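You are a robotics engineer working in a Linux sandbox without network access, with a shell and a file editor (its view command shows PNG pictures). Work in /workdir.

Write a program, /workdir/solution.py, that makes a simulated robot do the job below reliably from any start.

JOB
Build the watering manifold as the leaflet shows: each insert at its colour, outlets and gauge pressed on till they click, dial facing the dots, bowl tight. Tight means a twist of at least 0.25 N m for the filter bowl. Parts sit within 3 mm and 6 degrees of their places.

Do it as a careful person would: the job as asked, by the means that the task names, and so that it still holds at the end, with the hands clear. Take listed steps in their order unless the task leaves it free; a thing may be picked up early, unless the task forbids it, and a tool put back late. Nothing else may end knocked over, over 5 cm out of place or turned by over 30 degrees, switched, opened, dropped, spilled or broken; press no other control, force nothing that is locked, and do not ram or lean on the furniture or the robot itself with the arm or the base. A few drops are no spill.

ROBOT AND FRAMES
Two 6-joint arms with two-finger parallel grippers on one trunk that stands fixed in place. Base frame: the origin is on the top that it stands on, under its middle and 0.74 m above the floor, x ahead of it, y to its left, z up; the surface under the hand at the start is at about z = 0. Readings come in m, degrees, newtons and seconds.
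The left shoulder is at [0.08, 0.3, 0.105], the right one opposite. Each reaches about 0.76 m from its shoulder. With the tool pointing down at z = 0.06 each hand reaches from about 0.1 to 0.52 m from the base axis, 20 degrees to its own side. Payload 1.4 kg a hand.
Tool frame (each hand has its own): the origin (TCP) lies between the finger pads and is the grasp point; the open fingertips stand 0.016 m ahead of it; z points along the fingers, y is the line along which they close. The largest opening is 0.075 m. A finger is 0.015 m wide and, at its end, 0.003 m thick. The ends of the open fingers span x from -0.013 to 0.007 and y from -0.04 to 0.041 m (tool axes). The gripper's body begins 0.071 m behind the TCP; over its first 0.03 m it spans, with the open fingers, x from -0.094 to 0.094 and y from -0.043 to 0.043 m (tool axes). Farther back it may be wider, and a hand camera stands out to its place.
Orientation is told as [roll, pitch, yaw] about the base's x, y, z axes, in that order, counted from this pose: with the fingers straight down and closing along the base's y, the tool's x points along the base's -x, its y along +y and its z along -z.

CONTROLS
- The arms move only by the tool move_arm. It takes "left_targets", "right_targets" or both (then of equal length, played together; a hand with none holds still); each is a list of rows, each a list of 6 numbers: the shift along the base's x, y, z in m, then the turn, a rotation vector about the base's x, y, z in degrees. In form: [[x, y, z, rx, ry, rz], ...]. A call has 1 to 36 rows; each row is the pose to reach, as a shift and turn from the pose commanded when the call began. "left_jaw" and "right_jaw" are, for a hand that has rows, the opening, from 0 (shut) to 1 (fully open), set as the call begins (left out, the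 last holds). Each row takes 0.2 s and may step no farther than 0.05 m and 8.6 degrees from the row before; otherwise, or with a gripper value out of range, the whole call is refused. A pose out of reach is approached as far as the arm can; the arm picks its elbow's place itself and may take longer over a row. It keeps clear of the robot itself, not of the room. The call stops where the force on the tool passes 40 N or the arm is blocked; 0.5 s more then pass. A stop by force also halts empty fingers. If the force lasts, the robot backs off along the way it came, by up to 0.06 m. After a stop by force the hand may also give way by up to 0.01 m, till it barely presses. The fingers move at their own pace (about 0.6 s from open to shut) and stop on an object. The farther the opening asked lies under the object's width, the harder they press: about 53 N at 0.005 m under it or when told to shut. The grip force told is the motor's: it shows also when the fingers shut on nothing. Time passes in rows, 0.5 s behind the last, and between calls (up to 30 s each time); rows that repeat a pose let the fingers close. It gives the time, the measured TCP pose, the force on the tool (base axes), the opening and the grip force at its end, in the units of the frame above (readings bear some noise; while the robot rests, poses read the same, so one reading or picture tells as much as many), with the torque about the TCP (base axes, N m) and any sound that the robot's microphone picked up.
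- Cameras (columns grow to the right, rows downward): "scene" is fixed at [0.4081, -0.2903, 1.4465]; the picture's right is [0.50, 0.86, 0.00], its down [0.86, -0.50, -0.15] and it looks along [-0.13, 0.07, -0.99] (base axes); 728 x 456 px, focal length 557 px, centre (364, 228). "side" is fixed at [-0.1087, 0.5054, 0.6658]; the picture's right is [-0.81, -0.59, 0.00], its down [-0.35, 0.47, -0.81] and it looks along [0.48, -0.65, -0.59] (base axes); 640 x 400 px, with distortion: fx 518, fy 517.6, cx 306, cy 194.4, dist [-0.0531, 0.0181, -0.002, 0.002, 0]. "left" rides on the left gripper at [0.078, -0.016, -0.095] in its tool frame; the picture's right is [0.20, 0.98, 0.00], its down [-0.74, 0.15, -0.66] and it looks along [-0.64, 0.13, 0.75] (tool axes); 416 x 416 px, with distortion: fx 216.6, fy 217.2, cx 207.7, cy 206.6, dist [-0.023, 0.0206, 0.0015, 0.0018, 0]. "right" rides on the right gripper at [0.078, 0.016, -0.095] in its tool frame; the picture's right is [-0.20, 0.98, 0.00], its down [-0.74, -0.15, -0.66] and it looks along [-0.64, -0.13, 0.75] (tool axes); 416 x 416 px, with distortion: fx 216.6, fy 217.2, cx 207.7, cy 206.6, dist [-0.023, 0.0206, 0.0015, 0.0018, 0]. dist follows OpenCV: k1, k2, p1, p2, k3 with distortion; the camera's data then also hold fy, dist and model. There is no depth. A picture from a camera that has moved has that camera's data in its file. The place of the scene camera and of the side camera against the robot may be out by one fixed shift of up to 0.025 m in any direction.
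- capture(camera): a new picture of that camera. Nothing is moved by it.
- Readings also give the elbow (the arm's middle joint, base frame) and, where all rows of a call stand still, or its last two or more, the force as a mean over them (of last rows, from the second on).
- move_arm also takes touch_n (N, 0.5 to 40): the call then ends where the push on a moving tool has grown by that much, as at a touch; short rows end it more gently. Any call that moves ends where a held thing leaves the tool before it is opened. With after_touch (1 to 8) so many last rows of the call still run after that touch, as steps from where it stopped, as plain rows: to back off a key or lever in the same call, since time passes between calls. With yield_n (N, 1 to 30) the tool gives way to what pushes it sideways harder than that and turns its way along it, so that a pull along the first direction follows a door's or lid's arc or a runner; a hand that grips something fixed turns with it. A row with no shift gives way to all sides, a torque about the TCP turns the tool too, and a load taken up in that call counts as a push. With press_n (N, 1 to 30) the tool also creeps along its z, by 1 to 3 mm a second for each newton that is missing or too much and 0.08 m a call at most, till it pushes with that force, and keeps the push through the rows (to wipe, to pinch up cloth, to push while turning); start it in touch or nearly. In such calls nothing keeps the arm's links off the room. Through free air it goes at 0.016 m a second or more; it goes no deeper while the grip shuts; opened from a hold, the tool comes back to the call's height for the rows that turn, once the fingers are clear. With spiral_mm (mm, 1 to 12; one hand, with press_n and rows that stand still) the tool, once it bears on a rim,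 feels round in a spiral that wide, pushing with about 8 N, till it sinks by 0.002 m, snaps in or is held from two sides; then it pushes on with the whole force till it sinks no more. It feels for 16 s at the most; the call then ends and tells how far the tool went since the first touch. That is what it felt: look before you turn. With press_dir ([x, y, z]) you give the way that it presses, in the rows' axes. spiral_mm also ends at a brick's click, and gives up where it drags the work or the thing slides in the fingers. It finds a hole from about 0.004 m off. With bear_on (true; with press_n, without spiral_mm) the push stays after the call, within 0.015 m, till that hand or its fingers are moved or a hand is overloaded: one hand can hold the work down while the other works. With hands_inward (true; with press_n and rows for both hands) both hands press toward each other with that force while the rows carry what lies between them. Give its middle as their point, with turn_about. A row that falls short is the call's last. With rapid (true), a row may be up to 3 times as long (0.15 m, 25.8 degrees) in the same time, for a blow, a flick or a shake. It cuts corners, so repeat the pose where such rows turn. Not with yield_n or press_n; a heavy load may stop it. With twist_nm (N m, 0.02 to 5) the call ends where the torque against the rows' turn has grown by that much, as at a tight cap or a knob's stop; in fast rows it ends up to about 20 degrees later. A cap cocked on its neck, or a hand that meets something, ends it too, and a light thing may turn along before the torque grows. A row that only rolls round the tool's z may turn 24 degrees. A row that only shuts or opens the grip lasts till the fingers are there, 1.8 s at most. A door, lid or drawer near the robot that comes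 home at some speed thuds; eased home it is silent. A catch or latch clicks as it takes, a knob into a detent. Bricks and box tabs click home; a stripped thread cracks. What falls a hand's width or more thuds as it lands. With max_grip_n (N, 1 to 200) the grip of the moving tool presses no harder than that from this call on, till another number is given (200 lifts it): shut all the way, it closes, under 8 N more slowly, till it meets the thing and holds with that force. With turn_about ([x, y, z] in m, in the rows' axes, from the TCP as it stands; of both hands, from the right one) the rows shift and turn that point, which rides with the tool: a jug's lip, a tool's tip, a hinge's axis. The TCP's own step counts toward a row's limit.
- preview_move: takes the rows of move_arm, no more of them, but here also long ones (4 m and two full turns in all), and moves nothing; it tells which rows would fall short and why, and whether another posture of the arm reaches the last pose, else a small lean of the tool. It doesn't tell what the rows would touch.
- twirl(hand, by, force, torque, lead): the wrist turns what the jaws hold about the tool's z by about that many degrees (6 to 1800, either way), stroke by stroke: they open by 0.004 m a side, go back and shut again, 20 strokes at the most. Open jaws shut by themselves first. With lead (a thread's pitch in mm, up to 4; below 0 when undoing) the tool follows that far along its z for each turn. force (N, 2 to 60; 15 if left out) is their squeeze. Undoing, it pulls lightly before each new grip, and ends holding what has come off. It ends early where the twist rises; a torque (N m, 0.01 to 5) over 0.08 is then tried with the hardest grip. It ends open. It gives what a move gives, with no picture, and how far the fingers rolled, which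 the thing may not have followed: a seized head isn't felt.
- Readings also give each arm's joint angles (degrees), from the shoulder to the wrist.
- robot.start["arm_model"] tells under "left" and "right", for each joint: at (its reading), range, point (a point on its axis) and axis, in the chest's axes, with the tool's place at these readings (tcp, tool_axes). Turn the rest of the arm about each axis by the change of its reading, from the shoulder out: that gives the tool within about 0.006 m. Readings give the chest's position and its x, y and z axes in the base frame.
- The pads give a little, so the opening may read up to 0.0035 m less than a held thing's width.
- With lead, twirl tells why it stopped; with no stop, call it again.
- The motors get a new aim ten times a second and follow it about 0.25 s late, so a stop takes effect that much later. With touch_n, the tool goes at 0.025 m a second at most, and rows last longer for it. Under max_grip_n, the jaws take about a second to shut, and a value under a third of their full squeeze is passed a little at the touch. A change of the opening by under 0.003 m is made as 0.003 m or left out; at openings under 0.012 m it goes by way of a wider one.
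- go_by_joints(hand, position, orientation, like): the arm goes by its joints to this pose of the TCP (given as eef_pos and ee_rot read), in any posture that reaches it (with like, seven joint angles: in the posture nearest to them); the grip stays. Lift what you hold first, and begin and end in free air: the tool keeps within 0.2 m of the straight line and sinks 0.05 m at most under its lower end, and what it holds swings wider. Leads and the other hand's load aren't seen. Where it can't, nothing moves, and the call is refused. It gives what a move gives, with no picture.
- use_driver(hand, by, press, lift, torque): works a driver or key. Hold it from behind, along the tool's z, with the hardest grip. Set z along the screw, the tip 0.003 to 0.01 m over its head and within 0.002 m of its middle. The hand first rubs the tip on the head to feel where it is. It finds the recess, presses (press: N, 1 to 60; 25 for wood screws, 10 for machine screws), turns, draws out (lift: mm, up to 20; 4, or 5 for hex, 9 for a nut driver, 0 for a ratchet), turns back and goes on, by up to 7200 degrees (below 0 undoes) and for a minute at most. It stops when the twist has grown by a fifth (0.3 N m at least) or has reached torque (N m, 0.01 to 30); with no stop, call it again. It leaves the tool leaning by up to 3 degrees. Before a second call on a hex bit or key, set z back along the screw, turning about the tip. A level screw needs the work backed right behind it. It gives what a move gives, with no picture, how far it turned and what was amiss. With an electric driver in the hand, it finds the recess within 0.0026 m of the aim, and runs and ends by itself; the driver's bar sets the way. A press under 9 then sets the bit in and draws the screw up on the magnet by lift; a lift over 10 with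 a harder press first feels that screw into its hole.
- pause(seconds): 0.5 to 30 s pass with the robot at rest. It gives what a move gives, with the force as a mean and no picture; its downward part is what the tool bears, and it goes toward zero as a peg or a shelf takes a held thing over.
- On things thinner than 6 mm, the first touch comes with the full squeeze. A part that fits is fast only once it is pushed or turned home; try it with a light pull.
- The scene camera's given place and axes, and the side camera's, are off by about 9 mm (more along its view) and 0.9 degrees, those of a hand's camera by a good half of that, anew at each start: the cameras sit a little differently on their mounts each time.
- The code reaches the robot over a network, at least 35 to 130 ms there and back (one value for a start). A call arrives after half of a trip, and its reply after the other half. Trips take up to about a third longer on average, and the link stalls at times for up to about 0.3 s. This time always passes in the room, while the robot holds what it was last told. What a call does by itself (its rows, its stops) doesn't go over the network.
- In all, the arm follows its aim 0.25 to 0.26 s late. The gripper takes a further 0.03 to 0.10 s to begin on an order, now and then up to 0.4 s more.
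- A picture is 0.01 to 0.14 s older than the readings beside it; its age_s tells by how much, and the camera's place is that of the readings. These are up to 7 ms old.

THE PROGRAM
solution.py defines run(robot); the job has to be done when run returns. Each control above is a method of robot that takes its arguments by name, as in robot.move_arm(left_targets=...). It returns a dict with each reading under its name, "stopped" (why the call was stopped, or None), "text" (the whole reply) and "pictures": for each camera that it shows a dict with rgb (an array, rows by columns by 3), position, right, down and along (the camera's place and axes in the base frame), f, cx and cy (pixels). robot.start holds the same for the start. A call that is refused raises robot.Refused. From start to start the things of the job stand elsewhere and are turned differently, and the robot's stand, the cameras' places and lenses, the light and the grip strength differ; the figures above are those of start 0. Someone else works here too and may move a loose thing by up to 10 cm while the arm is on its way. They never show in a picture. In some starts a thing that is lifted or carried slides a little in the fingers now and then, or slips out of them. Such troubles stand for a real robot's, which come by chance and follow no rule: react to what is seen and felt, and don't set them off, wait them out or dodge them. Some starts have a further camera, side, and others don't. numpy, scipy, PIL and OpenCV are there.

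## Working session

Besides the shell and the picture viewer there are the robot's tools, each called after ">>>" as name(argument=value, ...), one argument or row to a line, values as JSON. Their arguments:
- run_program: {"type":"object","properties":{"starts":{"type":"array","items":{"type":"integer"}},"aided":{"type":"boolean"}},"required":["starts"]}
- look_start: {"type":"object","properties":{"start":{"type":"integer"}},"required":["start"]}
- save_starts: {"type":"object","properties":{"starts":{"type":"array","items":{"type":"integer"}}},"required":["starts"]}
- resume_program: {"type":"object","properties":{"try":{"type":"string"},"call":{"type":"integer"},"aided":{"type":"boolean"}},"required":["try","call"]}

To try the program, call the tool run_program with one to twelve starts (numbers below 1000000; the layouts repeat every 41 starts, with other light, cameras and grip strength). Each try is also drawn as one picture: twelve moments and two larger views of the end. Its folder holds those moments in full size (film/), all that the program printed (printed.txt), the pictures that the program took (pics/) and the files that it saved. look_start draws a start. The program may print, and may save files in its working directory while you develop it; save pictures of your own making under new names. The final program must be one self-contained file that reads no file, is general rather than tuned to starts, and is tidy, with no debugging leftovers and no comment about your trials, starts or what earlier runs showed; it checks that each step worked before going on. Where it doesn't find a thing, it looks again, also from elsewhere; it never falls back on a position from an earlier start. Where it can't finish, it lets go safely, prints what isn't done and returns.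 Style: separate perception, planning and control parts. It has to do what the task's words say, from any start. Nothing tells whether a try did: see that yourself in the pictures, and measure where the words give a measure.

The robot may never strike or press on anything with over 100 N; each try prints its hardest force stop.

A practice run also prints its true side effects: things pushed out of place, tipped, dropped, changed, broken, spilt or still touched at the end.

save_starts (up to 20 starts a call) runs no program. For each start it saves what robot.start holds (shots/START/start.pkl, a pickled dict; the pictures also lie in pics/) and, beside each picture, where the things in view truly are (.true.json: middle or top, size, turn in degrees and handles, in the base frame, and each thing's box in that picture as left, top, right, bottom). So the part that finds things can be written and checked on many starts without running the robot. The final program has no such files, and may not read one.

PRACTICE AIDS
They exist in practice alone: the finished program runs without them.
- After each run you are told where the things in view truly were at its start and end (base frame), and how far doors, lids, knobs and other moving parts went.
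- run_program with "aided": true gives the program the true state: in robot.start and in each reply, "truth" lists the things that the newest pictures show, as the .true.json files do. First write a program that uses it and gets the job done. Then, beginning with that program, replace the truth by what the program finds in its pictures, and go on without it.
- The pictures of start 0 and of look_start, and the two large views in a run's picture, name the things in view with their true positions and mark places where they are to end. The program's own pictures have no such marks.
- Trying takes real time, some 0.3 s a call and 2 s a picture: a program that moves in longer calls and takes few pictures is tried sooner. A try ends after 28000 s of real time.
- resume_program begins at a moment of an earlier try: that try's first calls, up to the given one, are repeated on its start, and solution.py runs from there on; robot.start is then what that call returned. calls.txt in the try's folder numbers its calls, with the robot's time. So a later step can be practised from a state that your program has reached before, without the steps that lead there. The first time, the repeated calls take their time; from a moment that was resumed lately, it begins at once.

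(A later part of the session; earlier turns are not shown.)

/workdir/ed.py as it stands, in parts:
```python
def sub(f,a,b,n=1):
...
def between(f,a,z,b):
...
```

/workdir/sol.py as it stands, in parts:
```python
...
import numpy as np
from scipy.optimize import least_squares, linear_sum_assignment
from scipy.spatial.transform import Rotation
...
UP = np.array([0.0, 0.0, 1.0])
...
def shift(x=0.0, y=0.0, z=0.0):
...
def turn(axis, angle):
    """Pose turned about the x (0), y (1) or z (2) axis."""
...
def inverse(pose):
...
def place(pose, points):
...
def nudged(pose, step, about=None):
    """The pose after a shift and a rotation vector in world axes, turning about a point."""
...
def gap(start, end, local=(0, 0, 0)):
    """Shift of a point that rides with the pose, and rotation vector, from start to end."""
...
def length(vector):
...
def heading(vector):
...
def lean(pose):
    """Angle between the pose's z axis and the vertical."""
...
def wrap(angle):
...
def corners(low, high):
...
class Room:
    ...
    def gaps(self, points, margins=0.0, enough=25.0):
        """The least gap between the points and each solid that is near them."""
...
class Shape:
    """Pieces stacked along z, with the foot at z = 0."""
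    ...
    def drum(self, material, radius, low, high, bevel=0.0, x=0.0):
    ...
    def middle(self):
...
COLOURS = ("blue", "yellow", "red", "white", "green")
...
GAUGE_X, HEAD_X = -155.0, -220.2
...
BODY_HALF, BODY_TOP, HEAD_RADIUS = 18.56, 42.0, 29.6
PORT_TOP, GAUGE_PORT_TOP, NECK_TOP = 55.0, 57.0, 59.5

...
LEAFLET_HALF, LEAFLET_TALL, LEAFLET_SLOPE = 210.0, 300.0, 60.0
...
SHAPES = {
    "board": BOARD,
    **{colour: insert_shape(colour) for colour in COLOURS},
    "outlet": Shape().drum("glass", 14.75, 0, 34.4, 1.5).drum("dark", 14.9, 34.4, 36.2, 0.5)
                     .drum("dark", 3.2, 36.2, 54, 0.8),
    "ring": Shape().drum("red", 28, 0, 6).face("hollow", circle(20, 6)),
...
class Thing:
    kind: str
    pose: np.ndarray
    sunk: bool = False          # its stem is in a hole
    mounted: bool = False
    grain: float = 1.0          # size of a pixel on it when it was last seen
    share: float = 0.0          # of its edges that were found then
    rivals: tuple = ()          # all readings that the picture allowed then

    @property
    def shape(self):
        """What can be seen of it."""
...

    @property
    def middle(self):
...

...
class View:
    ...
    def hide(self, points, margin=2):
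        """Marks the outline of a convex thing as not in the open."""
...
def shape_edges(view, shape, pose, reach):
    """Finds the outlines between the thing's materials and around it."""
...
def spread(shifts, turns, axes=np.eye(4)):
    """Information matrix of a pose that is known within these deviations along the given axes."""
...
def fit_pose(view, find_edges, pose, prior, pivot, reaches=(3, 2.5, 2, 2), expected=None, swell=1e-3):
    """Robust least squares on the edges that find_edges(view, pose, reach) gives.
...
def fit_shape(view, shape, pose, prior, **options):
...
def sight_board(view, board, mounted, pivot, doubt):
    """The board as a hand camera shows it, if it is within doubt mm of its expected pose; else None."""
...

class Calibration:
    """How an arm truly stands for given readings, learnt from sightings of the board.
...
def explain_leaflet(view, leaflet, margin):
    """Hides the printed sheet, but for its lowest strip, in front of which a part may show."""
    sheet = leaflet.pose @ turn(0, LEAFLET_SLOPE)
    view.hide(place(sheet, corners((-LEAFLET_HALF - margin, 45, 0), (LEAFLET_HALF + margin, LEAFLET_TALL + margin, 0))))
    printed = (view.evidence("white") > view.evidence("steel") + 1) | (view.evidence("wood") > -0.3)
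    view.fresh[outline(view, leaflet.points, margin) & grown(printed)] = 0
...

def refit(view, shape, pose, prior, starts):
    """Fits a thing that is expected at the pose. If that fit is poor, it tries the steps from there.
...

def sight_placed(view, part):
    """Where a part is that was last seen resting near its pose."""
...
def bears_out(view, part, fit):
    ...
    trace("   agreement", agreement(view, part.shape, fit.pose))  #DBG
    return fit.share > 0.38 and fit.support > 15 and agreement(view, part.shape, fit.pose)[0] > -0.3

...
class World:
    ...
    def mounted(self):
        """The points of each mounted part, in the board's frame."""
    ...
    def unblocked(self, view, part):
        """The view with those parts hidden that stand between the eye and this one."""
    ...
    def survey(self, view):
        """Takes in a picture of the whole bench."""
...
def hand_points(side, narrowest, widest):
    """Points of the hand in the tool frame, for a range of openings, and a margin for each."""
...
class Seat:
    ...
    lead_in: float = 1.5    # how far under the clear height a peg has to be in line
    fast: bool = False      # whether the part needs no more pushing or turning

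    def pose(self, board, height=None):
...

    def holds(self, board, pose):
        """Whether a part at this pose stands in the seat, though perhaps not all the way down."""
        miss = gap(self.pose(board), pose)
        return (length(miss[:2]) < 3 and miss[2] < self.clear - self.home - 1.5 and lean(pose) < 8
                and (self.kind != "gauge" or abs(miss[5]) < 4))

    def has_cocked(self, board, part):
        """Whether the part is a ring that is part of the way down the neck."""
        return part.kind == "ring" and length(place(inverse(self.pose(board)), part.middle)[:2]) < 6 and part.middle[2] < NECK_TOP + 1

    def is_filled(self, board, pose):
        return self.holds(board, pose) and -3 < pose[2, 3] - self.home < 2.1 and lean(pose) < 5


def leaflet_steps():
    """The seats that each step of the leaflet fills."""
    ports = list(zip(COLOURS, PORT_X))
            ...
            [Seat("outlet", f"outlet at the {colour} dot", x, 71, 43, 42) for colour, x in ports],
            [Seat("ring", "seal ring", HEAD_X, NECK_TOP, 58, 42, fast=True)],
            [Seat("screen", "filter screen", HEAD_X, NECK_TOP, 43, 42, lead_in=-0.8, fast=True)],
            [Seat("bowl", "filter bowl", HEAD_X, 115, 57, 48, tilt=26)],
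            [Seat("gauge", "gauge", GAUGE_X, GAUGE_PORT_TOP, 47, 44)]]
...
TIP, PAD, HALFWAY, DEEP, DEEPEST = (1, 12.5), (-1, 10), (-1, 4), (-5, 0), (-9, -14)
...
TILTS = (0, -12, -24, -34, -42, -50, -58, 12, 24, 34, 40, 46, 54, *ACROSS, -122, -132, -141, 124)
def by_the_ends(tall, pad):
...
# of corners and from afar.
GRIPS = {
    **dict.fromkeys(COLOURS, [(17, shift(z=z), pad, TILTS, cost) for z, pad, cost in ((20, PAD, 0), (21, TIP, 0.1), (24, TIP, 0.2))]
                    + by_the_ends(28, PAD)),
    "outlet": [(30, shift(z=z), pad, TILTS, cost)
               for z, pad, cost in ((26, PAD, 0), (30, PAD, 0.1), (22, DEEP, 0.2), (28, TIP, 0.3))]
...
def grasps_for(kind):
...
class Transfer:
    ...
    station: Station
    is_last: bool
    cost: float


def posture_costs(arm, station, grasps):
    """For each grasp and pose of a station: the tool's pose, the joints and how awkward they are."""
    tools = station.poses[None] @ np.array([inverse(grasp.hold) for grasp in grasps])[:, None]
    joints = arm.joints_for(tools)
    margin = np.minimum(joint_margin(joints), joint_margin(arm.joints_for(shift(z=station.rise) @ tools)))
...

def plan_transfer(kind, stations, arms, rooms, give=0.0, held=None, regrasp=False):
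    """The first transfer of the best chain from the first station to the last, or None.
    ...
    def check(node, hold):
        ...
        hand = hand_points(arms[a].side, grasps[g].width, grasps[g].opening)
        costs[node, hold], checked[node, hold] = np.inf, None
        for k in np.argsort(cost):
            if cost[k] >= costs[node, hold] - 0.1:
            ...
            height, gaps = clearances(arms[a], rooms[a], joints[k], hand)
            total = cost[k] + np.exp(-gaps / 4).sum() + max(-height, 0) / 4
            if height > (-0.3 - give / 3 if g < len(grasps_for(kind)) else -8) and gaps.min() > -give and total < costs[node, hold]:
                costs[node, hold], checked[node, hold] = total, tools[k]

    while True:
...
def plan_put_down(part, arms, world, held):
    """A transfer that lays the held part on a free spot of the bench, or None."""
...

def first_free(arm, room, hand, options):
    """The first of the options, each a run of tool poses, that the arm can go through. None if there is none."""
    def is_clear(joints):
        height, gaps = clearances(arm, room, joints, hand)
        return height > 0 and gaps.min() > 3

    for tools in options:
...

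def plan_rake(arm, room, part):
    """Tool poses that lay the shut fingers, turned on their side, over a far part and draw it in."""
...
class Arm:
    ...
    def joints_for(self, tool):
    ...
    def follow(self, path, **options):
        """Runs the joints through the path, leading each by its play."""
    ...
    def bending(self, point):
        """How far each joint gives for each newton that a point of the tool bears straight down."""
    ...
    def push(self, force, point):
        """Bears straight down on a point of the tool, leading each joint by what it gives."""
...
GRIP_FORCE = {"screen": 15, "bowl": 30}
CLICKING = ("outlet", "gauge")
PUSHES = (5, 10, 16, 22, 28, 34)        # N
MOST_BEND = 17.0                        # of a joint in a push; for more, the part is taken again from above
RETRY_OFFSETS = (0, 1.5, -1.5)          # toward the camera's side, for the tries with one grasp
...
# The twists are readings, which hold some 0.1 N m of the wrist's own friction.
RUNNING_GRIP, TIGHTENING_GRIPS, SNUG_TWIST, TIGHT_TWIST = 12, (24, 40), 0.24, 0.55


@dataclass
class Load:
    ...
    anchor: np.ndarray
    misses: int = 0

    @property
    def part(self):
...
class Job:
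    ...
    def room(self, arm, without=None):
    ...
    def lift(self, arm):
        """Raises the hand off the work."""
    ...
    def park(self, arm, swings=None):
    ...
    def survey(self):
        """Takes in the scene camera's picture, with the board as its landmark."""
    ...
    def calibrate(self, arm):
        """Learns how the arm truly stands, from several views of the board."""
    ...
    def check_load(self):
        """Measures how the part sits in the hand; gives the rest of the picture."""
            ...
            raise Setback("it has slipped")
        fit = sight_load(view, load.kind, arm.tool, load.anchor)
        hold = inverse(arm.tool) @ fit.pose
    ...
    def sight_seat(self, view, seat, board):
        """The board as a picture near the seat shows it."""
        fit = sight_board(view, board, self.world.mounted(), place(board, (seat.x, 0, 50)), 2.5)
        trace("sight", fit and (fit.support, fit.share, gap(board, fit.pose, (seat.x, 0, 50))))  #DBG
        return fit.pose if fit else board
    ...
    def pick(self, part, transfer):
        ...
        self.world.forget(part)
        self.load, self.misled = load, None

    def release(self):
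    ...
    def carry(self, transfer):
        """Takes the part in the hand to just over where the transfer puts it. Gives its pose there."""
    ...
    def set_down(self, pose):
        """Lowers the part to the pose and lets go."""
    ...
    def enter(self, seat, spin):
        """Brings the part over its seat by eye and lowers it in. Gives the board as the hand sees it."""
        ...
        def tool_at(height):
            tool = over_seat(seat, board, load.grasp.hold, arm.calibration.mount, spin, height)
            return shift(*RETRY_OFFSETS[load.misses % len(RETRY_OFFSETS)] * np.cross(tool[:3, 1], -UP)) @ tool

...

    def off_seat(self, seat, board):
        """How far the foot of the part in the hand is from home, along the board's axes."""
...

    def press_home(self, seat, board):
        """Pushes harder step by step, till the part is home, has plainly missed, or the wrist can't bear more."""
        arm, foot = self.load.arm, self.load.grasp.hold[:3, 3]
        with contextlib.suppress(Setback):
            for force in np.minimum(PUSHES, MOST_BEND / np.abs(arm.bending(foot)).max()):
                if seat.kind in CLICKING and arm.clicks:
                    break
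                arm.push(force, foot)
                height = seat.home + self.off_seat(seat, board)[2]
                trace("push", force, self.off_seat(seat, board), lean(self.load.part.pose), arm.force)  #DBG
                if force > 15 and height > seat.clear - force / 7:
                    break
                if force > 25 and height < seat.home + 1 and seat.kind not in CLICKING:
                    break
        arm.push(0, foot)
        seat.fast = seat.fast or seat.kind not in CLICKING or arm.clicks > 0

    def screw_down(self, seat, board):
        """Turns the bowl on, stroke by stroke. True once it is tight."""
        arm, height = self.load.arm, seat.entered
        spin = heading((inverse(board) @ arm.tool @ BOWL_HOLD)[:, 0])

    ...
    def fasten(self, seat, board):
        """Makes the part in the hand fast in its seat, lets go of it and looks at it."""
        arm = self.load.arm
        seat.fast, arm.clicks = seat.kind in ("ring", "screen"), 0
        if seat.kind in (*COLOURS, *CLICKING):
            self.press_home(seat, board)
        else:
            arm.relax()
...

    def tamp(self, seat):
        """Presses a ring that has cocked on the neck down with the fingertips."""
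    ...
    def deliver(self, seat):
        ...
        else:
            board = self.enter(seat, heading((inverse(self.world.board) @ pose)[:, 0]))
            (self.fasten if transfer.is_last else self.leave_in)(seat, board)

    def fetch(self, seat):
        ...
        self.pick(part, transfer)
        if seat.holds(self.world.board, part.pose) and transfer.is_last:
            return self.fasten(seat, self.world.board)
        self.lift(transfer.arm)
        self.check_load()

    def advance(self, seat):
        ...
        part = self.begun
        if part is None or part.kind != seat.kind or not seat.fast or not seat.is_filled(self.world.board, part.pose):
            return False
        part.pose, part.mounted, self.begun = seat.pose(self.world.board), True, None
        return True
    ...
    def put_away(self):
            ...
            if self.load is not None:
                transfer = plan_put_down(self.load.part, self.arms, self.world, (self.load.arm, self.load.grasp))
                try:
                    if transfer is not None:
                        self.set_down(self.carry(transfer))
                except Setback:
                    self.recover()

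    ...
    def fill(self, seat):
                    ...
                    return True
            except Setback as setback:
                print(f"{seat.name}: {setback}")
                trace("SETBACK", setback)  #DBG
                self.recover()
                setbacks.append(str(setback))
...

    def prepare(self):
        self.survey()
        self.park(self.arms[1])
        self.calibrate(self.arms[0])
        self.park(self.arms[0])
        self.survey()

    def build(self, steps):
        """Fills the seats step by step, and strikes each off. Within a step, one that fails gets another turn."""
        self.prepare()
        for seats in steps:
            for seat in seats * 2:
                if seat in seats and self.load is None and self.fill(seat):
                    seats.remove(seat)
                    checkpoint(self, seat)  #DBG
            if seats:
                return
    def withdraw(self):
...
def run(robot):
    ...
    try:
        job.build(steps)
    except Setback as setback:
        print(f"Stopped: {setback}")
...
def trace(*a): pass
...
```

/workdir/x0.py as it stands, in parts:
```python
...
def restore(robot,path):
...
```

```bash
cd /workdir && cat t24.py && cat ed.py && cat x0.py xa.py && cat o.sh && cat build.py
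```

```text
from d2 import *
import re,sys
def landmarks(bowl=True):
    s=Shape().drum("brass", 10.8, BODY_TOP, 56.65,0.5, x=GAUGE_X)
    if bowl: s.pieces+= [replace(p,points=p.points+(HEAD_X,0,48),level=p.level+48) for p in SHAPES['bowl'].pieces]
    return s
ims=[];names=[]
for st in (19,22,25,3,30,36,37,7,0,14,26,5):
    job=offline('029_start%d/state_filter_bowl.pkl'%st);board=job.world.board
    log=open(rundir('29:%d'%st)+'/out.txt').read();log=log[log.index('===== gauge'):]
    low=[(int(m[1]),m[2]) for m in re.finditer(r'(\d+)/\d+s lowered (\[[^]]*\])',log)]
    shots=[]
    for f in sorted(glob.glob(rundir('29:%d'%st)+'/p1*_load.pkl'))+sorted(glob.glob(rundir('29:%d'%st)+'/p09*_load.pkl')):
        v,th=loadshot('29:%d'%st,f.split('/')[-1][1:4])
        if th[0].kind=='gauge': shots.append((v,th))
    for n,txt in low:
        v,th=[s for s in shots if s[0].n<n][-1]
        tool=None
        vv=v.without(th[0].points)
        piv=(GAUGE_X,0,56)
        fb=sight_board(vv,board,job.world.mounted(),place(board,piv),2.5)
        out='%2d %4d low%-22s'%(st,n,txt)+(' board %s'%(gap(board,fb.pose,piv)[:3]@board[:3,:3]).round(1) if fb else ' board None          ')
        for b in (False,True):
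            S=landmarks(b);f=fit_pose(vv,lambda s,p,r:shape_edges(s,S,p,r),board,spread(2.5,0.5),piv,(4,3,2,2),swell=0.4)
            out+='  | %s %d %.2f'%((gap(board,f.pose,piv)[:3]@board[:3,:3]).round(1),f.support,f.share)
        print(out)
def sub(f,a,b,n=1):
    f='/workdir/src/'+{'a':'a_geometry','b':'b_models','c':'c_perception','d':'d_planning','e':'e_control','f':'f_job'}[f]+'.py'
    s=open(f).read();assert a in s,(f,a);assert n==0 or s.count(a)==1,('ambiguous',a);open(f,'w').write(s.replace(a,b))
def between(f,a,z,b):
    "replace from the start of a up to (not including) z"
    f='/workdir/src/'+{'a':'a_geometry','b':'b_models','c':'c_perception','d':'d_planning','e':'e_control','f':'f_job'}[f]+'.py'
    s=open(f).read();assert s.count(a)==1,(f,a,s.count(a));i=s.index(a);j=s.index(z,i) if z else len(s);open(f,'w').write(s[:i]+b+s[j:])
import sys,pickle,os,time,sol,copy
np.set_printoptions(precision=1,suppress=True,linewidth=190)
class Spy:
    def __init__(s,r): s.r=r;s.start=r.start;s.Refused=r.Refused;s.log=[];s.n=0;s.t=0;s.truth=r.start.get('truth')
    def __getattr__(s,name):
        f=getattr(s.r,name)
        def g(**kw):
            out=f(**kw);s.n+=1;s.t=out.get('t',s.t)
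            s.log.append((name,kw,{k:v for k,v in out.items() if k not in('pictures',)}))
            if out.get('truth'): s.truth=out['truth']
            ex={k:v for k,v in out.items() if not k.startswith(('stopped in','left_','right_','chest','right joints','left joints')) and k not in('text','truth','pictures','t','taken','stops so far') and v is not None}
            if ex: print('    #',s.n,name,ex)
            return out
        return g
PIC=[0];SPY=[None]
def tidy(a):
    if isinstance(a,(tuple,list)): return '('+' '.join(map(tidy,a))+')'
    return '%.3g'%a if isinstance(a,float) else str(a)
def trace(*a): print('%d/%.0fs'%(SPY[0].n,SPY[0].t),*map(tidy,a))
def shot(v,things,tag):
    PIC[0]+=1;name='p%03d_%s'%(PIC[0],tag)
    cv2.imwrite(name+'.jpg',overlay(v,[(t.shape,t.pose) for t in things if v.in_front(t.points).all()],1.5 if v.size[0]<500 else 1.3))
    pickle.dump((v.picture,v.pose,things,SPY[0].truth,SPY[0].n),open(name+'.pkl','wb'))
def truth_near(pose):
    return [(t['name'].split()[-1],np.array(t['centre'])*1000,t['tilt'],t['yaw']) for t in SPY[0].truth or [] if length(np.array(t['centre'][:2])*1000-pose[:2,3]-(12,-1))<30]
sol.truth_near=truth_near;sol.trace=trace;sol.shot=shot
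def save(job,tag):
    state=dict(world=copy.copy(job.world),arms=[{k:v for k,v in a.__dict__.items() if k not in('robot','reply')} for a in job.arms],n=SPY[0].n,load=job.load and (job.arms.index(job.load.arm),job.load.kind,job.load.grasp,job.load.anchor))
    pickle.dump(state,open('state_%s.pkl'%tag,'wb'));print('saved',tag,SPY[0].n)
sol.checkpoint=lambda job,seat:save(job,seat.name.replace(' at the','').replace(' ','_'))
def restore(robot,path):
    S=pickle.load(open('/workdir/runs/'+path,'rb'));job=Job.__new__(Job);job.begun=job.astray=job.misled=None;job.robot=robot;job.world=S['world'];job.arms=[]
    for d in S['arms']: a=Arm.__new__(Arm);a.clicks=0;a.adrift=False;a.__dict__.update(d);a.robot=robot;a.reply={};job.arms.append(a)
    job.load=S['load'] and Load(job.arms[S['load'][0]],*S['load'][1:]);SPY[0].n=S['n'];return job
def run(robot):
    sys.stdout=open('out.txt','w',1);robot=SPY[0]=Spy(robot)
    try: main(robot)
    except Exception:
        import traceback;print(traceback.format_exc())
    print('END',robot.n,robot.t,time.process_time());pickle.dump(robot.log,open('calls.pkl','wb'))
def main(robot):
    prep=Job.prepare
    def p(job): prep(job);save(job,'prep');print([(t.kind,t.middle.round().tolist()) for t in job.world.things])
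    Job.prepare=p
    sol.run(robot)
#!/bin/bash
# o.sh run start [from-call] [to-call] : compact log ; V=1 for all lines
f=$(ls -d runs/$(printf %03d $1)_start$2)/out.txt
awk -v a=${3:-0} -v b=${4:-99999} '{split($1,x,"/"); if ($1 ~ /^[0-9]+\//) n=x[1]+0; if (n>=a && n<=b) print}' $f | { if [ -z "$V" ]; then grep -v -e calibrate -e refine -e ' sight ' -e ' load ' -e ribs -e '^saved' -e "^\[(" -e aligned -e 'push [15]0\? ' ; else cat; fi; } | sed -e 's/  */ /g' -e 's/\[ /[/g' -e 's/ \]/]/g' -e 's/-0\. /0 /g' -e 's/\. / /g'| cut -c1-${W:-170}
import glob,sys,os
def source(final=False):
    s=''.join(open(f).read() for f in sorted(glob.glob('/workdir/src/*.py')))
    if final: s=''.join(l for l in s.splitlines(True) if not l.rstrip().endswith('#DBG'))
    return s.replace('#MAT\n',open('/workdir/materials.txt').read())
HOOKS='''
def trace(*a): pass
def shot(*a): pass
def truth_near(*a): pass
def checkpoint(*a): pass
'''
if __name__=='__main__':
    open('/workdir/sol.py','w').write(source()+HOOKS)
    if len(sys.argv)>1:
        open('/workdir/solution.py','w').write(source(True) if sys.argv[1]=='final' else "import sys\nsys.path.insert(0,'/workdir')\nfrom d2 import *\n"+''.join(open('/workdir/'+f).read() for f in sys.argv[1:]))
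```

```bash
cd /workdir && rm -rf src_bak29 && cp -r src src_bak29 && cat > /tmp/e.py <<'EOF'
from ed import *
# H
sub('a','from scipy.optimize import least_squares, linear_sum_assignment','from scipy.optimize import least_squares')
# B
sub('c','''    @property
    def eye(self):''','''    def unmasked(self):
        view = copy.copy(self)
        view.open = np.ones_like(self.open)
        return view

    @property
    def eye(self):''')
between('c','def refit(view','def sight_placed','''def refit(view, shape, pose, prior, starts, poor=0.7, good=0.0):
    """Fits a thing that is expected at the pose. If the fit's share is poor, it tries the steps from there.

    Even then the thing stays where it was expected in all that the picture doesn't tell.
    """
    fit = fit_shape(view, shape, pose, prior, reaches=(5, 3, 2, 2))
    if fit.share < poor:
        others = [fit_shape(view, shape, nudged(pose, step, place(pose, shape.middle)), prior, reaches=(5, 3, 2))
                  for step in starts]
        other = max(others, key=lambda candidate: candidate.support)
        other = fit_shape(view, shape, other.pose, prior / 9, reaches=(2, 2, 2), expected=pose)
        fit = other if other.support > 1.2 * fit.support + 4 and other.share > good else fit
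    return fit


def sight_load(view, kind, tool, hold):
    """Where a part is between the fingers, in which it may have slid or tipped."""
    steps = itertools.product((-5, 0, 5), (-4, 0, 4, 8), (-14, 0, 14))
    starts = [np.r_[tool[:3, :3] @ (x, 0, z), tool[:3, 1] * tip] for x, z, tip in steps]
    return refit(view, SHAPES[kind], tool @ hold, spread((1.2, 0.4, 1.2), (1, 2, 1), tool), starts, 0.5, 0.55)


''')
sub('f','''        fit = sight_load(view, load.kind, arm.tool, load.anchor)''','''        fit = sight_load(self.world.unblocked(view.unmasked(), load.part), load.kind, arm.tool, load.anchor)''')
# G
sub('c','fit.share > 0.38 and fit.support > 15','fit.share > 0.3 and fit.support > 15')
# F
sub('c','''    """Hides the printed sheet, but for its lowest strip, in front of which a part may show."""
    sheet = leaflet.pose @ turn(0, LEAFLET_SLOPE)
    view.hide(place(sheet, corners((-LEAFLET_HALF - margin, 45, 0), (LEAFLET_HALF + margin, LEAFLET_TALL + margin, 0))))
''','''    """Hides the printed sheet and its foot, but for its lowest strip, in front of which a part may show."""
    sheet, half = leaflet.pose @ turn(0, LEAFLET_SLOPE), LEAFLET_HALF + margin
    view.hide(place(sheet, corners((-half, 45, 0), (half, LEAFLET_TALL + margin, 0))))
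    view.hide(place(leaflet.pose, corners((-half, 60, 0), (half, 200, 0))))
''')
# E
sub('c','''class Calibration:''','''def sight_uprights(view, board):
    """The board as the gauge's port and the mounted bowl show it, which they do from the side too; else None."""
    shape = Shape().drum("brass", 10.8, BODY_TOP, 56.65, 0.5, x=GAUGE_X)
    shape.pieces += [replace(piece, points=piece.points + (HEAD_X, 0, BOWL_HOME), level=piece.level + BOWL_HOME)
                     for piece in SHAPES["bowl"].pieces]
    fit = fit_pose(view, lambda seen, now, reach: shape_edges(seen, shape, now, reach), board,
                   spread(2.5, 0.5), (GAUGE_X, 0, GAUGE_PORT_TOP), (4, 3, 2, 2), swell=0.4)
    return fit if fit.support > 100 and fit.share > 0.6 else None


class Calibration:''')
sub('b','PORT_TOP, GAUGE_PORT_TOP, NECK_TOP = 55.0, 57.0, 59.5','PORT_TOP, GAUGE_PORT_TOP, NECK_TOP, BOWL_HOME = 55.0, 57.0, 59.5, 48.0')
sub('f','''        fit = sight_board(view, board, self.world.mounted(), place(board, (seat.x, 0, 50)), 2.5)
        trace("sight", fit''','''        fit = sight_uprights(view, board) if seat.kind == "gauge" else None
        fit = fit or sight_board(view, board, self.world.mounted(), place(board, (seat.x, 0, 50)), 2.5)
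        trace("sight", fit''')
# A
between('d','''    def holds(self, board, pose):''','''def leaflet_steps''','''    def holds(self, board, pose):
        """Whether a part at this pose stands in the seat, though perhaps not all the way down, or turned."""
        miss = gap(self.pose(board), pose)
        return length(miss[:2]) < 3.5 and miss[2] < self.clear - self.home - 1.5 and lean(pose) < 14

    def has_cocked(self, board, part):
        """Whether the part is a ring that is part of the way down the neck."""
        aside = length((part.middle - self.pose(board)[:3, 3])[:2])
        return part.kind == "ring" and aside < 6 and part.middle[2] < NECK_TOP + 1

    def is_filled(self, board, pose):
        miss = gap(self.pose(board), pose)
        return length(miss[:2]) < 3 and -3 < miss[2] < 2.1 and lean(pose) < 5 and (self.kind != "gauge" or abs(miss[5]) < 4)


''')
sub('d','''NECK_TOP, 58, 42, fast=True)''','NECK_TOP, 58, 42)')
sub('d','''lead_in=-0.8, fast=True)''','lead_in=-0.8)')
sub('d','''HEAD_X, 115, 57, 48, tilt=26)''','HEAD_X, 115, 57, BOWL_HOME, tilt=26)')
sub('d','''    fast: bool = False      # whether the part needs no more pushing or turning''','''    fast: bool = False      # whether the part in it has been pushed or turned home''')
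sub('f','''CLICKING = ("outlet", "gauge")
PUSHES = (5, 10, 16, 22, 28, 34)        # N
''','''CLICKING, LOOSE_FITS = ("outlet", "gauge"), ("ring", "screen")
PUSHES, FIRM_PUSH = (5, 10, 16, 22, 28, 34), 25     # N
''')
sub('f','''    misses: int = 0
''','''    entries: int = 0        # how often it was lowered into its seat
''')
sub('f','load.misses','load.entries',0)
sub('f','''        load.entries += 1
''','''        load.entries, seat.fast = load.entries + 1, False
''')
sub('f','''        self.load, self.misled = load, None
''','''        self.load, self.misled, arm.clicks = load, None, 0
''')
between('f','''    def press_home(self''','''    def screw_down''','''    def press_home(self, seat, board):
        """Pushes harder step by step, till the part is home, has plainly missed, or the wrist can't bear more.

        True if it has clicked; an insert needs a firm push, or one with a grasp that was taken for that.
        """
        arm, foot, force = self.load.arm, self.load.grasp.hold[:3, 3], 0
        with contextlib.suppress(Setback):
            for force in np.minimum(PUSHES, MOST_BEND / np.abs(arm.bending(foot)).max()):
                if seat.kind in CLICKING and arm.clicks:
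                    break
                arm.push(force, foot)
                height = seat.home + self.off_seat(seat, board)[2]
                trace("push", force, self.off_seat(seat, board), lean(self.load.part.pose), arm.force)  #DBG
                if force > 15 and height > min(seat.clear - force / 7, seat.entered + 5):
                    break
                if force > FIRM_PUSH and height < seat.home + 1 and seat.kind not in CLICKING:
                    break
        arm.push(0, foot)
        return arm.clicks > 0 if seat.kind in CLICKING else force > FIRM_PUSH or self.load.entries == 0

''')
sub('f','''        seat.fast, arm.clicks = seat.kind in ("ring", "screen"), 0
        if seat.kind in (*COLOURS, *CLICKING):
            self.press_home(seat, board)
''','''        if seat.kind in (*COLOURS, *CLICKING):
            seat.fast |= self.press_home(seat, board)
''')
sub('f','''        if part is None or part.kind != seat.kind or not seat.fast or not seat.is_filled(self.world.board, part.pose):
            return False
''','''        is_fast = seat.fast or seat.kind in LOOSE_FITS
        if part is None or part.kind != seat.kind or not is_fast or not seat.is_filled(self.world.board, part.pose):
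            return False
''')
# C
sub('d','''def plan_transfer(''','''def is_blind(arm, room, station, tool):
    """Whether something stands between the hand's camera and the station's seat."""
    if station.seat is None:
        return False
    eye = (tool @ arm.calibration.mount)[:3, 3] + station.rise * UP
    return room.gaps(np.linspace(np.r_[station.poses[0][:2, 3], station.seat.clear + 3], eye, 15)).min() < 0


def plan_transfer(''')
sub('d','''            total = cost[k] + np.exp(-gaps / 4).sum() + max(-height, 0) / 4
            if height > (-0.3 - give / 3 if g < len(grasps_for(kind)) else -8) and gaps.min() > -give and total < costs[node, hold]:
                costs[node, hold], checked[node, hold] = total, tools[k]
''','''            if height > lowest and gaps.min() > -give:
                total = cost[k] + np.exp(-gaps / 4).sum() + max(-height, 0) / 4
                total += is_blind(arms[a], rooms[a], stations[node], tools[k])
                if total < costs[node, hold]:
                    costs[node, hold], checked[node, hold] = total, tools[k]
''')
sub('d','''        costs[node, hold], checked[node, hold] = np.inf, None
''','''        lowest = -0.3 - give / 3 if g < len(grasps_for(kind)) else -8
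        costs[node, hold], checked[node, hold] = np.inf, None
''')
# D
sub('d','''def first_free(arm, room, hand, options):''','''def first_free(arm, room, hand, options, least=3.0):''')
sub('d','''        return height > 0 and gaps.min() > 3
''','''        return height > 0 and gaps.min() > least
''')
sub('d','''def plan_rake(''','''def plan_turn(arm, room, hand, pivot, angle):
    """Tool poses that turn the hand by the angle about the vertical through the pivot, either way round."""
    tool, ways = arm.tool, (angle, angle - 360 * np.sign(angle))
    steps = (np.linspace(0, way, int(abs(way) / 6) + 2)[1:] for way in ways)
    return first_free(arm, room, hand, ([nudged(tool, np.r_[0, 0, 0, step * UP], pivot) for step in way] for way in steps), 0)


def plan_rake(''')
sub('f','''    def off_seat(self''','''    def turn_in(self, seat, spin):
        """Turns a gauge that stands in its port to the spin. Gives the board as the hand sees it, or None."""
        load, arm, board = self.load, self.load.arm, self.world.board
        hand = hand_points(arm.side, load.grasp.width, load.grasp.width)
        for _ in range(2):
            board = self.sight_seat(self.check_load(), seat, board)
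            angle = wrap(spin - heading((inverse(board) @ load.part.pose)[:, 0]))
            trace("turn in", angle, self.off_seat(seat, board), arm.force)  #DBG
            if abs(angle) > 0.7:
                tools = plan_turn(arm, self.room(arm), hand, load.part.pose[:3, 3], angle)
                if tools is None:
                    return None if abs(angle) > 2 else board
                arm.follow(arm.joints_for(np.array(tools)))
        return board

    def off_seat(self''')
sub('f','''        if seat.holds(self.world.board, part.pose) and transfer.is_last:
            return self.fasten(seat, self.world.board)
        self.lift(transfer.arm)
''','''        if seat.holds(self.world.board, part.pose) and transfer.station.seat is seat:
            board = self.turn_in(seat, transfer.spin(self.world.board)) if seat.kind == "gauge" else self.world.board
            if board is not None:
                return self.end_in(seat, board, transfer)
        self.lift(transfer.arm)
''')
sub('f','''            board = self.enter(seat, heading((inverse(self.world.board) @ pose)[:, 0]))
            (self.fasten if transfer.is_last else self.leave_in)(seat, board)
''','''            self.end_in(seat, self.enter(seat, transfer.spin(self.world.board)), transfer)
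''')
sub('f','''    def tamp(self''','''    def end_in(self, seat, board, transfer):
        (self.fasten if transfer.is_last else self.leave_in)(seat, board)

    def tamp(self''')
sub('d','''    is_last: bool
    cost: float

''','''    is_last: bool
    cost: float

    def spin(self, board):
        """How the part is turned against the board where it is put."""
        return heading((inverse(board) @ self.put @ self.grasp.hold)[:, 0])

''')
EOF
./py /tmp/e.py && python3 build.py x0.py xa.py && python3 lint.py sol.py | grep -v "unused local"; awk 'length>128 && !/#DBG/ {print FILENAME": "FNR": "length}' src/*.py
```

```text
unused globals ['TILTS', 'run', 'insert_shape']
stored never read {'picture'}
long lines [1286, 1809, 1936, 2332, 2459, 2733]
src/d_planning.py: 364: 132
```

```bash
cd /workdir && cat > /tmp/e.py <<'EOF'
from ed import *
sub('d','''GRIPS = {
    **dict.fromkeys(COLOURS, [(17, shift(z=z), pad, TILTS, cost) for z, pad, cost in ((20, PAD, 0), (21, TIP, 0.1), (24, TIP, 0.2))]
                    + by_the_ends(28, PAD)),
''','''GRIPS = {
    **dict.fromkeys(COLOURS, [(17, shift(z=z), pad, TILTS, cost)
                              for z, pad, cost in ((20, PAD, 0), (21, TIP, 0.1), (24, TIP, 0.2))] + by_the_ends(28, PAD)),
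''')
sub('f','''RUNNING_GRIP, TIGHTENING_GRIPS, SNUG_TWIST, TIGHT_TWIST = 12, (24, 40), 0.24, 0.55
''','''RUNNING_GRIP, TIGHTENING_GRIPS, SNUG_TWIST, TIGHT_TWIST = 12, (24, 40), 0.24, 0.55
MISHAPS = (Setback, ValueError, IndexError, cv2.error)      # a picture may leave a fit with nothing to work on
''')
sub('f','''                transfer = plan_put_down(self.load.part, self.arms, self.world, (self.load.arm, self.load.grasp))
                try:
                    if transfer is not None:
                        self.set_down(self.carry(transfer))
                except Setback:
''','''                try:
                    transfer = plan_put_down(self.load.part, self.arms, self.world, (self.load.arm, self.load.grasp))
                    if transfer is not None:
                        self.set_down(self.carry(transfer))
                except MISHAPS:
''')
sub('f','''            except Setback as setback:
                print(f"{seat.name}: {setback}")
                trace("SETBACK", setback)  #DBG
''','''            except MISHAPS as setback:
                print(f"{seat.name}: {setback}")
                trace("SETBACK", setback, "" if isinstance(setback, Setback) else __import__("traceback").format_exc())  #DBG
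''')
between('f','''    def prepare(self):''','''    def build(self''','''    def prepare(self):
        """Finds the board, calibrates the right arm on it and surveys the bench. True if that has worked."""
        for _ in range(3):
            try:
                self.survey()
                self.park(self.arms[1])
                self.calibrate(self.arms[0])
                self.park(self.arms[0])
                self.survey()
                return True
            except MISHAPS as setback:
                print(f"getting ready: {setback}")
                trace("SETBACK", setback, __import__("traceback").format_exc())  #DBG
        return False

''')
sub('f','''        self.prepare()
        for seats in steps:''','''        for seats in steps:''')
between('f','''    try:
        job.build(steps)''','''    left = ''','''    if job.prepare():
        job.build(steps)
    if job.world is not None:
        job.withdraw()
''')
EOF
./py /tmp/e.py && sed -i 's/def p(job): prep(job);save(job,.prep.);print(\(.*\))$/def p(job): ok=prep(job);save(job,"prep");print(\1);return ok/' xa.py && cat xa.py && python3 build.py x0.py xa.py && python3 lint.py sol.py | grep -v "unused local"; tail -30 src/f_job.py
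```

```text
def main(robot):
    prep=Job.prepare
    def p(job): ok=prep(job);save(job,"prep");print([(t.kind,t.middle.round().tolist()) for t in job.world.things]);return ok
    Job.prepare=p
    sol.run(robot)
unused globals ['TILTS', 'run', 'insert_shape']
stored never read {'picture'}
long lines [1286, 1936, 2333, 2460, 2734]
            except MISHAPS as setback:
                print(f"getting ready: {setback}")
                trace("SETBACK", setback, __import__("traceback").format_exc())  #DBG
        return False

    def build(self, steps):
        """Fills the seats step by step, and strikes each off. Within a step, one that fails gets another turn."""
        for seats in steps:
            for seat in seats * 2:
                if seat in seats and self.load is None and self.fill(seat):
                    seats.remove(seat)
                    checkpoint(self, seat)  #DBG
            if seats:
                return

    def withdraw(self):
        self.put_away()
        for arm in self.arms:
            with contextlib.suppress(Setback):
                self.park(arm)


def run(robot):
    job, steps = Job(robot), leaflet_steps()
    if job.prepare():
        job.build(steps)
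    if job.world is not None:
        job.withdraw()
    left = [seat.name for seats in steps for seat in seats]
    print("Not done: " + ", ".join(left) if left else "The manifold is built.")
```

```bash
cd /workdir && ls *.py && grep -l restore x*.py && grep -a "^saved filter_bowl" runs/029_*/out.txt; ls runs/029_start14 | grep -v "^p[0-9]"
```

```text
ba.py
ba2.py
ba3.py
build.py
cand.py
d2.py
dev.py
ed.py
fing.py
fing2.py
kin.py
km.py
lint.py
m.py
m2.py
m3.py
mont.py
play.py
sol.py
sol_t22.py
solution.py
t1.py
t10.py
t11.py
t12.py
t13.py
t14.py
t15.py
t16.py
t17.py
t18.py
t19.py
t2.py
t20.py
t21.py
t22.py
t23.py
t24.py
t25.py
t3.py
t4.py
t5.py
t6.py
t7.py
t8.py
t9.py
tab.py
train.py
why.py
x0.py
x1.py
x2.py
x3.py
x4.py
x5.py
x6.py
x7.py
x8.py
x9.py
xa.py
xb.py
xlib.py
x0.py
x4.py
x5.py
x6.py
x7.py
x9.py
runs/029_start0/out.txt:saved filter_bowl 852
runs/029_start14/out.txt:saved filter_bowl 920
runs/029_start19/out.txt:saved filter_bowl 821
runs/029_start22/out.txt:saved filter_bowl 778
runs/029_start25/out.txt:saved filter_bowl 846
runs/029_start26/out.txt:saved filter_bowl 860
runs/029_start3/out.txt:saved filter_bowl 919
runs/029_start30/out.txt:saved filter_bowl 852
runs/029_start36/out.txt:saved filter_bowl 987
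runs/029_start37/out.txt:saved filter_bowl 781
runs/029_start5/out.txt:saved filter_bowl 820
runs/029_start7/out.txt:saved filter_bowl 814
calls.pkl
calls.txt
film
film.png
out.txt
pics
printed.txt
solution.py
state_blue_insert.pkl
state_filter_bowl.pkl
state_filter_screen.pkl
state_green_insert.pkl
state_outlet_blue_dot.pkl
state_outlet_green_dot.pkl
state_outlet_red_dot.pkl
state_outlet_white_dot.pkl
state_outlet_yellow_dot.pkl
state_prep.pkl
state_red_insert.pkl
state_seal_ring.pkl
state_white_insert.pkl
state_yellow_insert.pkl
```

```bash
cd /workdir && cat xb.py; cat > xr.py <<'EOF'
def main(robot):
    job=restore(robot,'029_start14/state_filter_bowl.pkl')
    steps=leaflet_steps()[-1:]
    job.build(steps);job.withdraw();print('left',steps)
EOF
python3 build.py x0.py xr.py
```

```text
def main(robot):
    job=Job(robot);job.prepare();save(job,'prep')
    for part in sorted([t for t in job.world.things if t.kind in PARTS],key=lambda t:t.middle[1]):
        near=[t for t in job.world.loose(part.kind) if length(t.middle-part.middle)<25]
        if near and near[0].grain<1.0 and part.kind!='gauge': continue
        try:
            s=job.inspect(job.nearest_arm(part.middle),near[0] if near else part);trace('seen',s.kind,s.middle,lean(s.pose),s.share,truth_near(shift(*s.middle)))
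        except Setback as e: trace('SETBACK',part.kind,part.middle,e)
    job.calibrate(job.arms[1]);job.park(job.arms[0]);job.park(job.arms[1]);save(job,'all')
```

>>> resume_program(
  try="029_start14",
  call=920,
  aided=true,
)

```text
start 14: the program ran to its end; ended at 1431 s after 98 calls; force stops 0; side effects: none; picture: runs/030_start14/film.png
truly, at the start (base frame, m): blue flow insert middle [0.382, 0.254, 0.014], turned -143.0 degrees; yellow flow insert middle [0.297, 0.153, 0.014], turned 105.0 degrees; red flow insert middle [0.579, 0.054, 0.014], turned 66.0 degrees; white flow insert middle [0.458, 0.156, 0.02], turned 1.0 degrees; green flow insert middle [0.416, 0.155, 0.02], turned 1.0 degrees; filter screen middle [0.123, -0.144, 0.035], turned -142.0 degrees; seal ring middle [0.011, 0.122, 0.011], turned 3.0 degrees; barbed outlet middle [0.611, -0.058, 0.015], turned 154.0 degrees; barbed outlet middle [0.726, 0.007, 0.015], turned -100.0 degrees; barbed outlet middle [0.488, -0.036, 0.016], turned -109.0 degrees; barbed outlet middle [0.644, 0.088, 0.015], turned -14.0 degrees; barbed outlet middle [0.627, 0.173, 0.015], turned 130.0 degrees; filter bowl middle [0.144, 0.186, 0.025], turned 33.0 degrees; pressure gauge middle [0.285, 0.214, 0.01], turned -77.0 degrees; leaflet middle [0.401, 0.409, 0.133], turned -1.0 degrees; insert strip middle [0.458, 0.156, 0.009], turned 1.0 degrees
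truly, at the end (base frame, m): blue flow insert middle [0.275, 0.042, 0.058], turned 173.0 degrees; yellow flow insert middle [0.325, 0.042, 0.058], turned 114.0 degrees; red flow insert middle [0.375, 0.042, 0.058], turned 95.0 degrees; white flow insert middle [0.425, 0.042, 0.058], turned 19.0 degrees; green flow insert middle [0.475, 0.042, 0.058], turned 9.0 degrees; filter screen middle [0.155, 0.042, 0.077], turned -102.0 degrees; seal ring middle [0.155, 0.042, 0.045], turned 78.0 degrees; barbed outlet middle [0.375, 0.042, 0.069], turned -75.0 degrees; barbed outlet middle [0.475, 0.042, 0.069], turned 45.0 degrees; barbed outlet middle [0.325, 0.042, 0.069], turned -47.0 degrees; barbed outlet middle [0.275, 0.042, 0.069], turned 75.0 degrees; barbed outlet middle [0.425, 0.042, 0.069], turned -85.0 degrees; filter bowl middle [0.155, 0.042, 0.087], turned -154.0 degrees; pressure gauge middle [0.22, 0.042, 0.079], turned -2.0 degrees; leaflet middle [0.401, 0.409, 0.133], turned -1.0 degrees; ring rest middle [0.01, 0.122, 0.006], turned 3.0 degrees
```

```bash
cd /workdir && V=1 ./o.sh 30 14 | grep -v -e refine -e agreement -e dial | tail -60
```

```text
920/0s ===== gauge
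925/1329s fetch [295.9 210.2 9.6] 90.2 13.1 ((l 54 0) (r -12 0)) [-35.4 0 39.] 51
930/1338s pregrasp [0.1 -0.7 -0.4 0.3 -0.7 1.3] 96.9 0.796
932/1340s reached [0 0.] [-0.3 0 0.1 0.1 -0.1 -0.5] [0.3 -0.1 2.]
933/1342s gripped 42.8
936/1344s load [-1.7 0.3 0.8 -0.4 -2.3 0.7] 67.2 0.642 42.8
936/1344s deliver 11.6 ((l 56 0) (r -12 0))
940/1351s load [-1.6 0.2 1.2 0 -1.6 0.1] 57.1 0.599 42.8
940/1351s sight (102 0.699 [-0.7 0.7 -1.3 0 0.2 -0.3])
942/1352s load [-1.7 0.2 1.3 -0.1 -1.6 0.1] 58.8 0.617 42.8
942/1352s sight (106 0.716 [-0.2 -0.1 -0.2 0.1 0.1 -0.1])
949/1357s load [-1.7 0.2 1.2 0.1 -1.7 0.2] 57.8 0.613 42.8
949/1357s sight (105 0.695 [0.3 -0.4 0.1 -0.2 0 -0.2])
953/1361s aligned [0.6 0.2 -0.9 0.4 -0.2 0.6]
955/1362s lowered [-1.5 -4.7 14.3] [-1.4 0.5 1.7]
958/1364s load [-1.7 0.2 1.1 0 -2.1 0.2] 57.1 0.597 42.8
958/1364s sight (112 0.718 [-0.2 0.2 0 0 0.2 0.1])
958/1364s fastened [-0.5 -5.7 15.1]
gauge: it doesn't go in
958/1364s SETBACK it doesn't go in 
959/1365s deliver 11.6 ((l 56 0) (r -12 0))
962/1368s load [-1.7 0.2 1.2 0 -2.1 0.1] 59.6 0.623 42.8
962/1368s sight (115 0.81 [-0.8 0.6 -1.6 -0.1 0.2 -0.3])
965/1370s load [-1.6 0.2 1.1 0 -2 0.2] 56.8 0.588 42.8
965/1370s sight (111 0.776 [0.2 -0.1 0 0 0.2 0.])
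972/1375s load [-1.8 0.2 1.2 0.1 -2.1 0.2] 56.7 0.593 42.8
972/1375s sight (115 0.752 [0 0.2 0 -0.1 0.1 -0.2])
974/1377s aligned [-0.1 -0.3 0 -0.2 0 0.]
978/1381s lowered [-0.7 -0.2 3.4] [2.8 3.6 4.]
981/1383s load [-2 0.2 1 0 -3.6 0.1] 60.7 0.62 42.8
981/1383s sight (109 0.712 [-0.6 -0.6 -0.7 0.2 0 -0.1])
981/1383s fastened [0.6 1.6 4.5]
983/1385s fetch [231.4 37.3 78.3] 0 2.95 ((r -12 0)) [8.4 0 54.] 33
989/1398s pregrasp [0.2 0.3 2 -0.3 0.1 -0.6] 70.5 0.773
997/1405s reached [0 0.] [-0.8 1.6 -1.3 -1 -0.7 -2.7] [-0.5 -0.1 -1.3]
998/1406s gripped 19.3
1000/1407s load [0 -0.2 -0.7 1.6 0.1 1.1] 66.9 0.619 19.3
1000/1407s sight (136 0.697 [0.8 -0.3 -0.6 -0.1 0.3 0.])
1000/1407s turn in 24.7 [-1 -0.5 4.6] [-0.6 -0.3 0.2]
1003/1410s load [-0.6 -0.2 -0.4 1.2 0.3 1.2] 43.1 0.788 19.3
1003/1410s sight (28 0.651 [-0.2 0.5 0.9 0 0.1 -0.1])
1003/1410s turn in 1.8 [0 -1.2 3.5] [0.8 2.1 0.1]
1005/1412s push 5 [0.1 -1.2 2.4] 2.42 [0.6 -0.4 5.6]
1006/1413s push 10 [-0.3 -1.3 1.6] 2.59 [-0.1 -1.6 9.]
1007/1414s push 16 [-0.5 -1.3 0.5] 2.66 [1.1 0.1 17.]
 # 1008 move_arm {'heard': 'snap'}
1008/1415s push 22 [-1.5 -2.7 -1.] 3.09 [-0.1 -3.2 20.3]
1016/1424s sight (134 0.905 [-0.8 1 -0.7 0.4 0.4 0.2])
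1016/1424s verify gauge [0 -0.5 1.7 -0.8 0 -2.1] 101 0.759 ((gauge [220 42 79.] 0 -2))
saved gauge 1016
left [[]]
END 1018 1430.6 8.55141818
```

```bash
cd /workdir
python3 build.py x0.py xa.py
```

```text
(no output)
```

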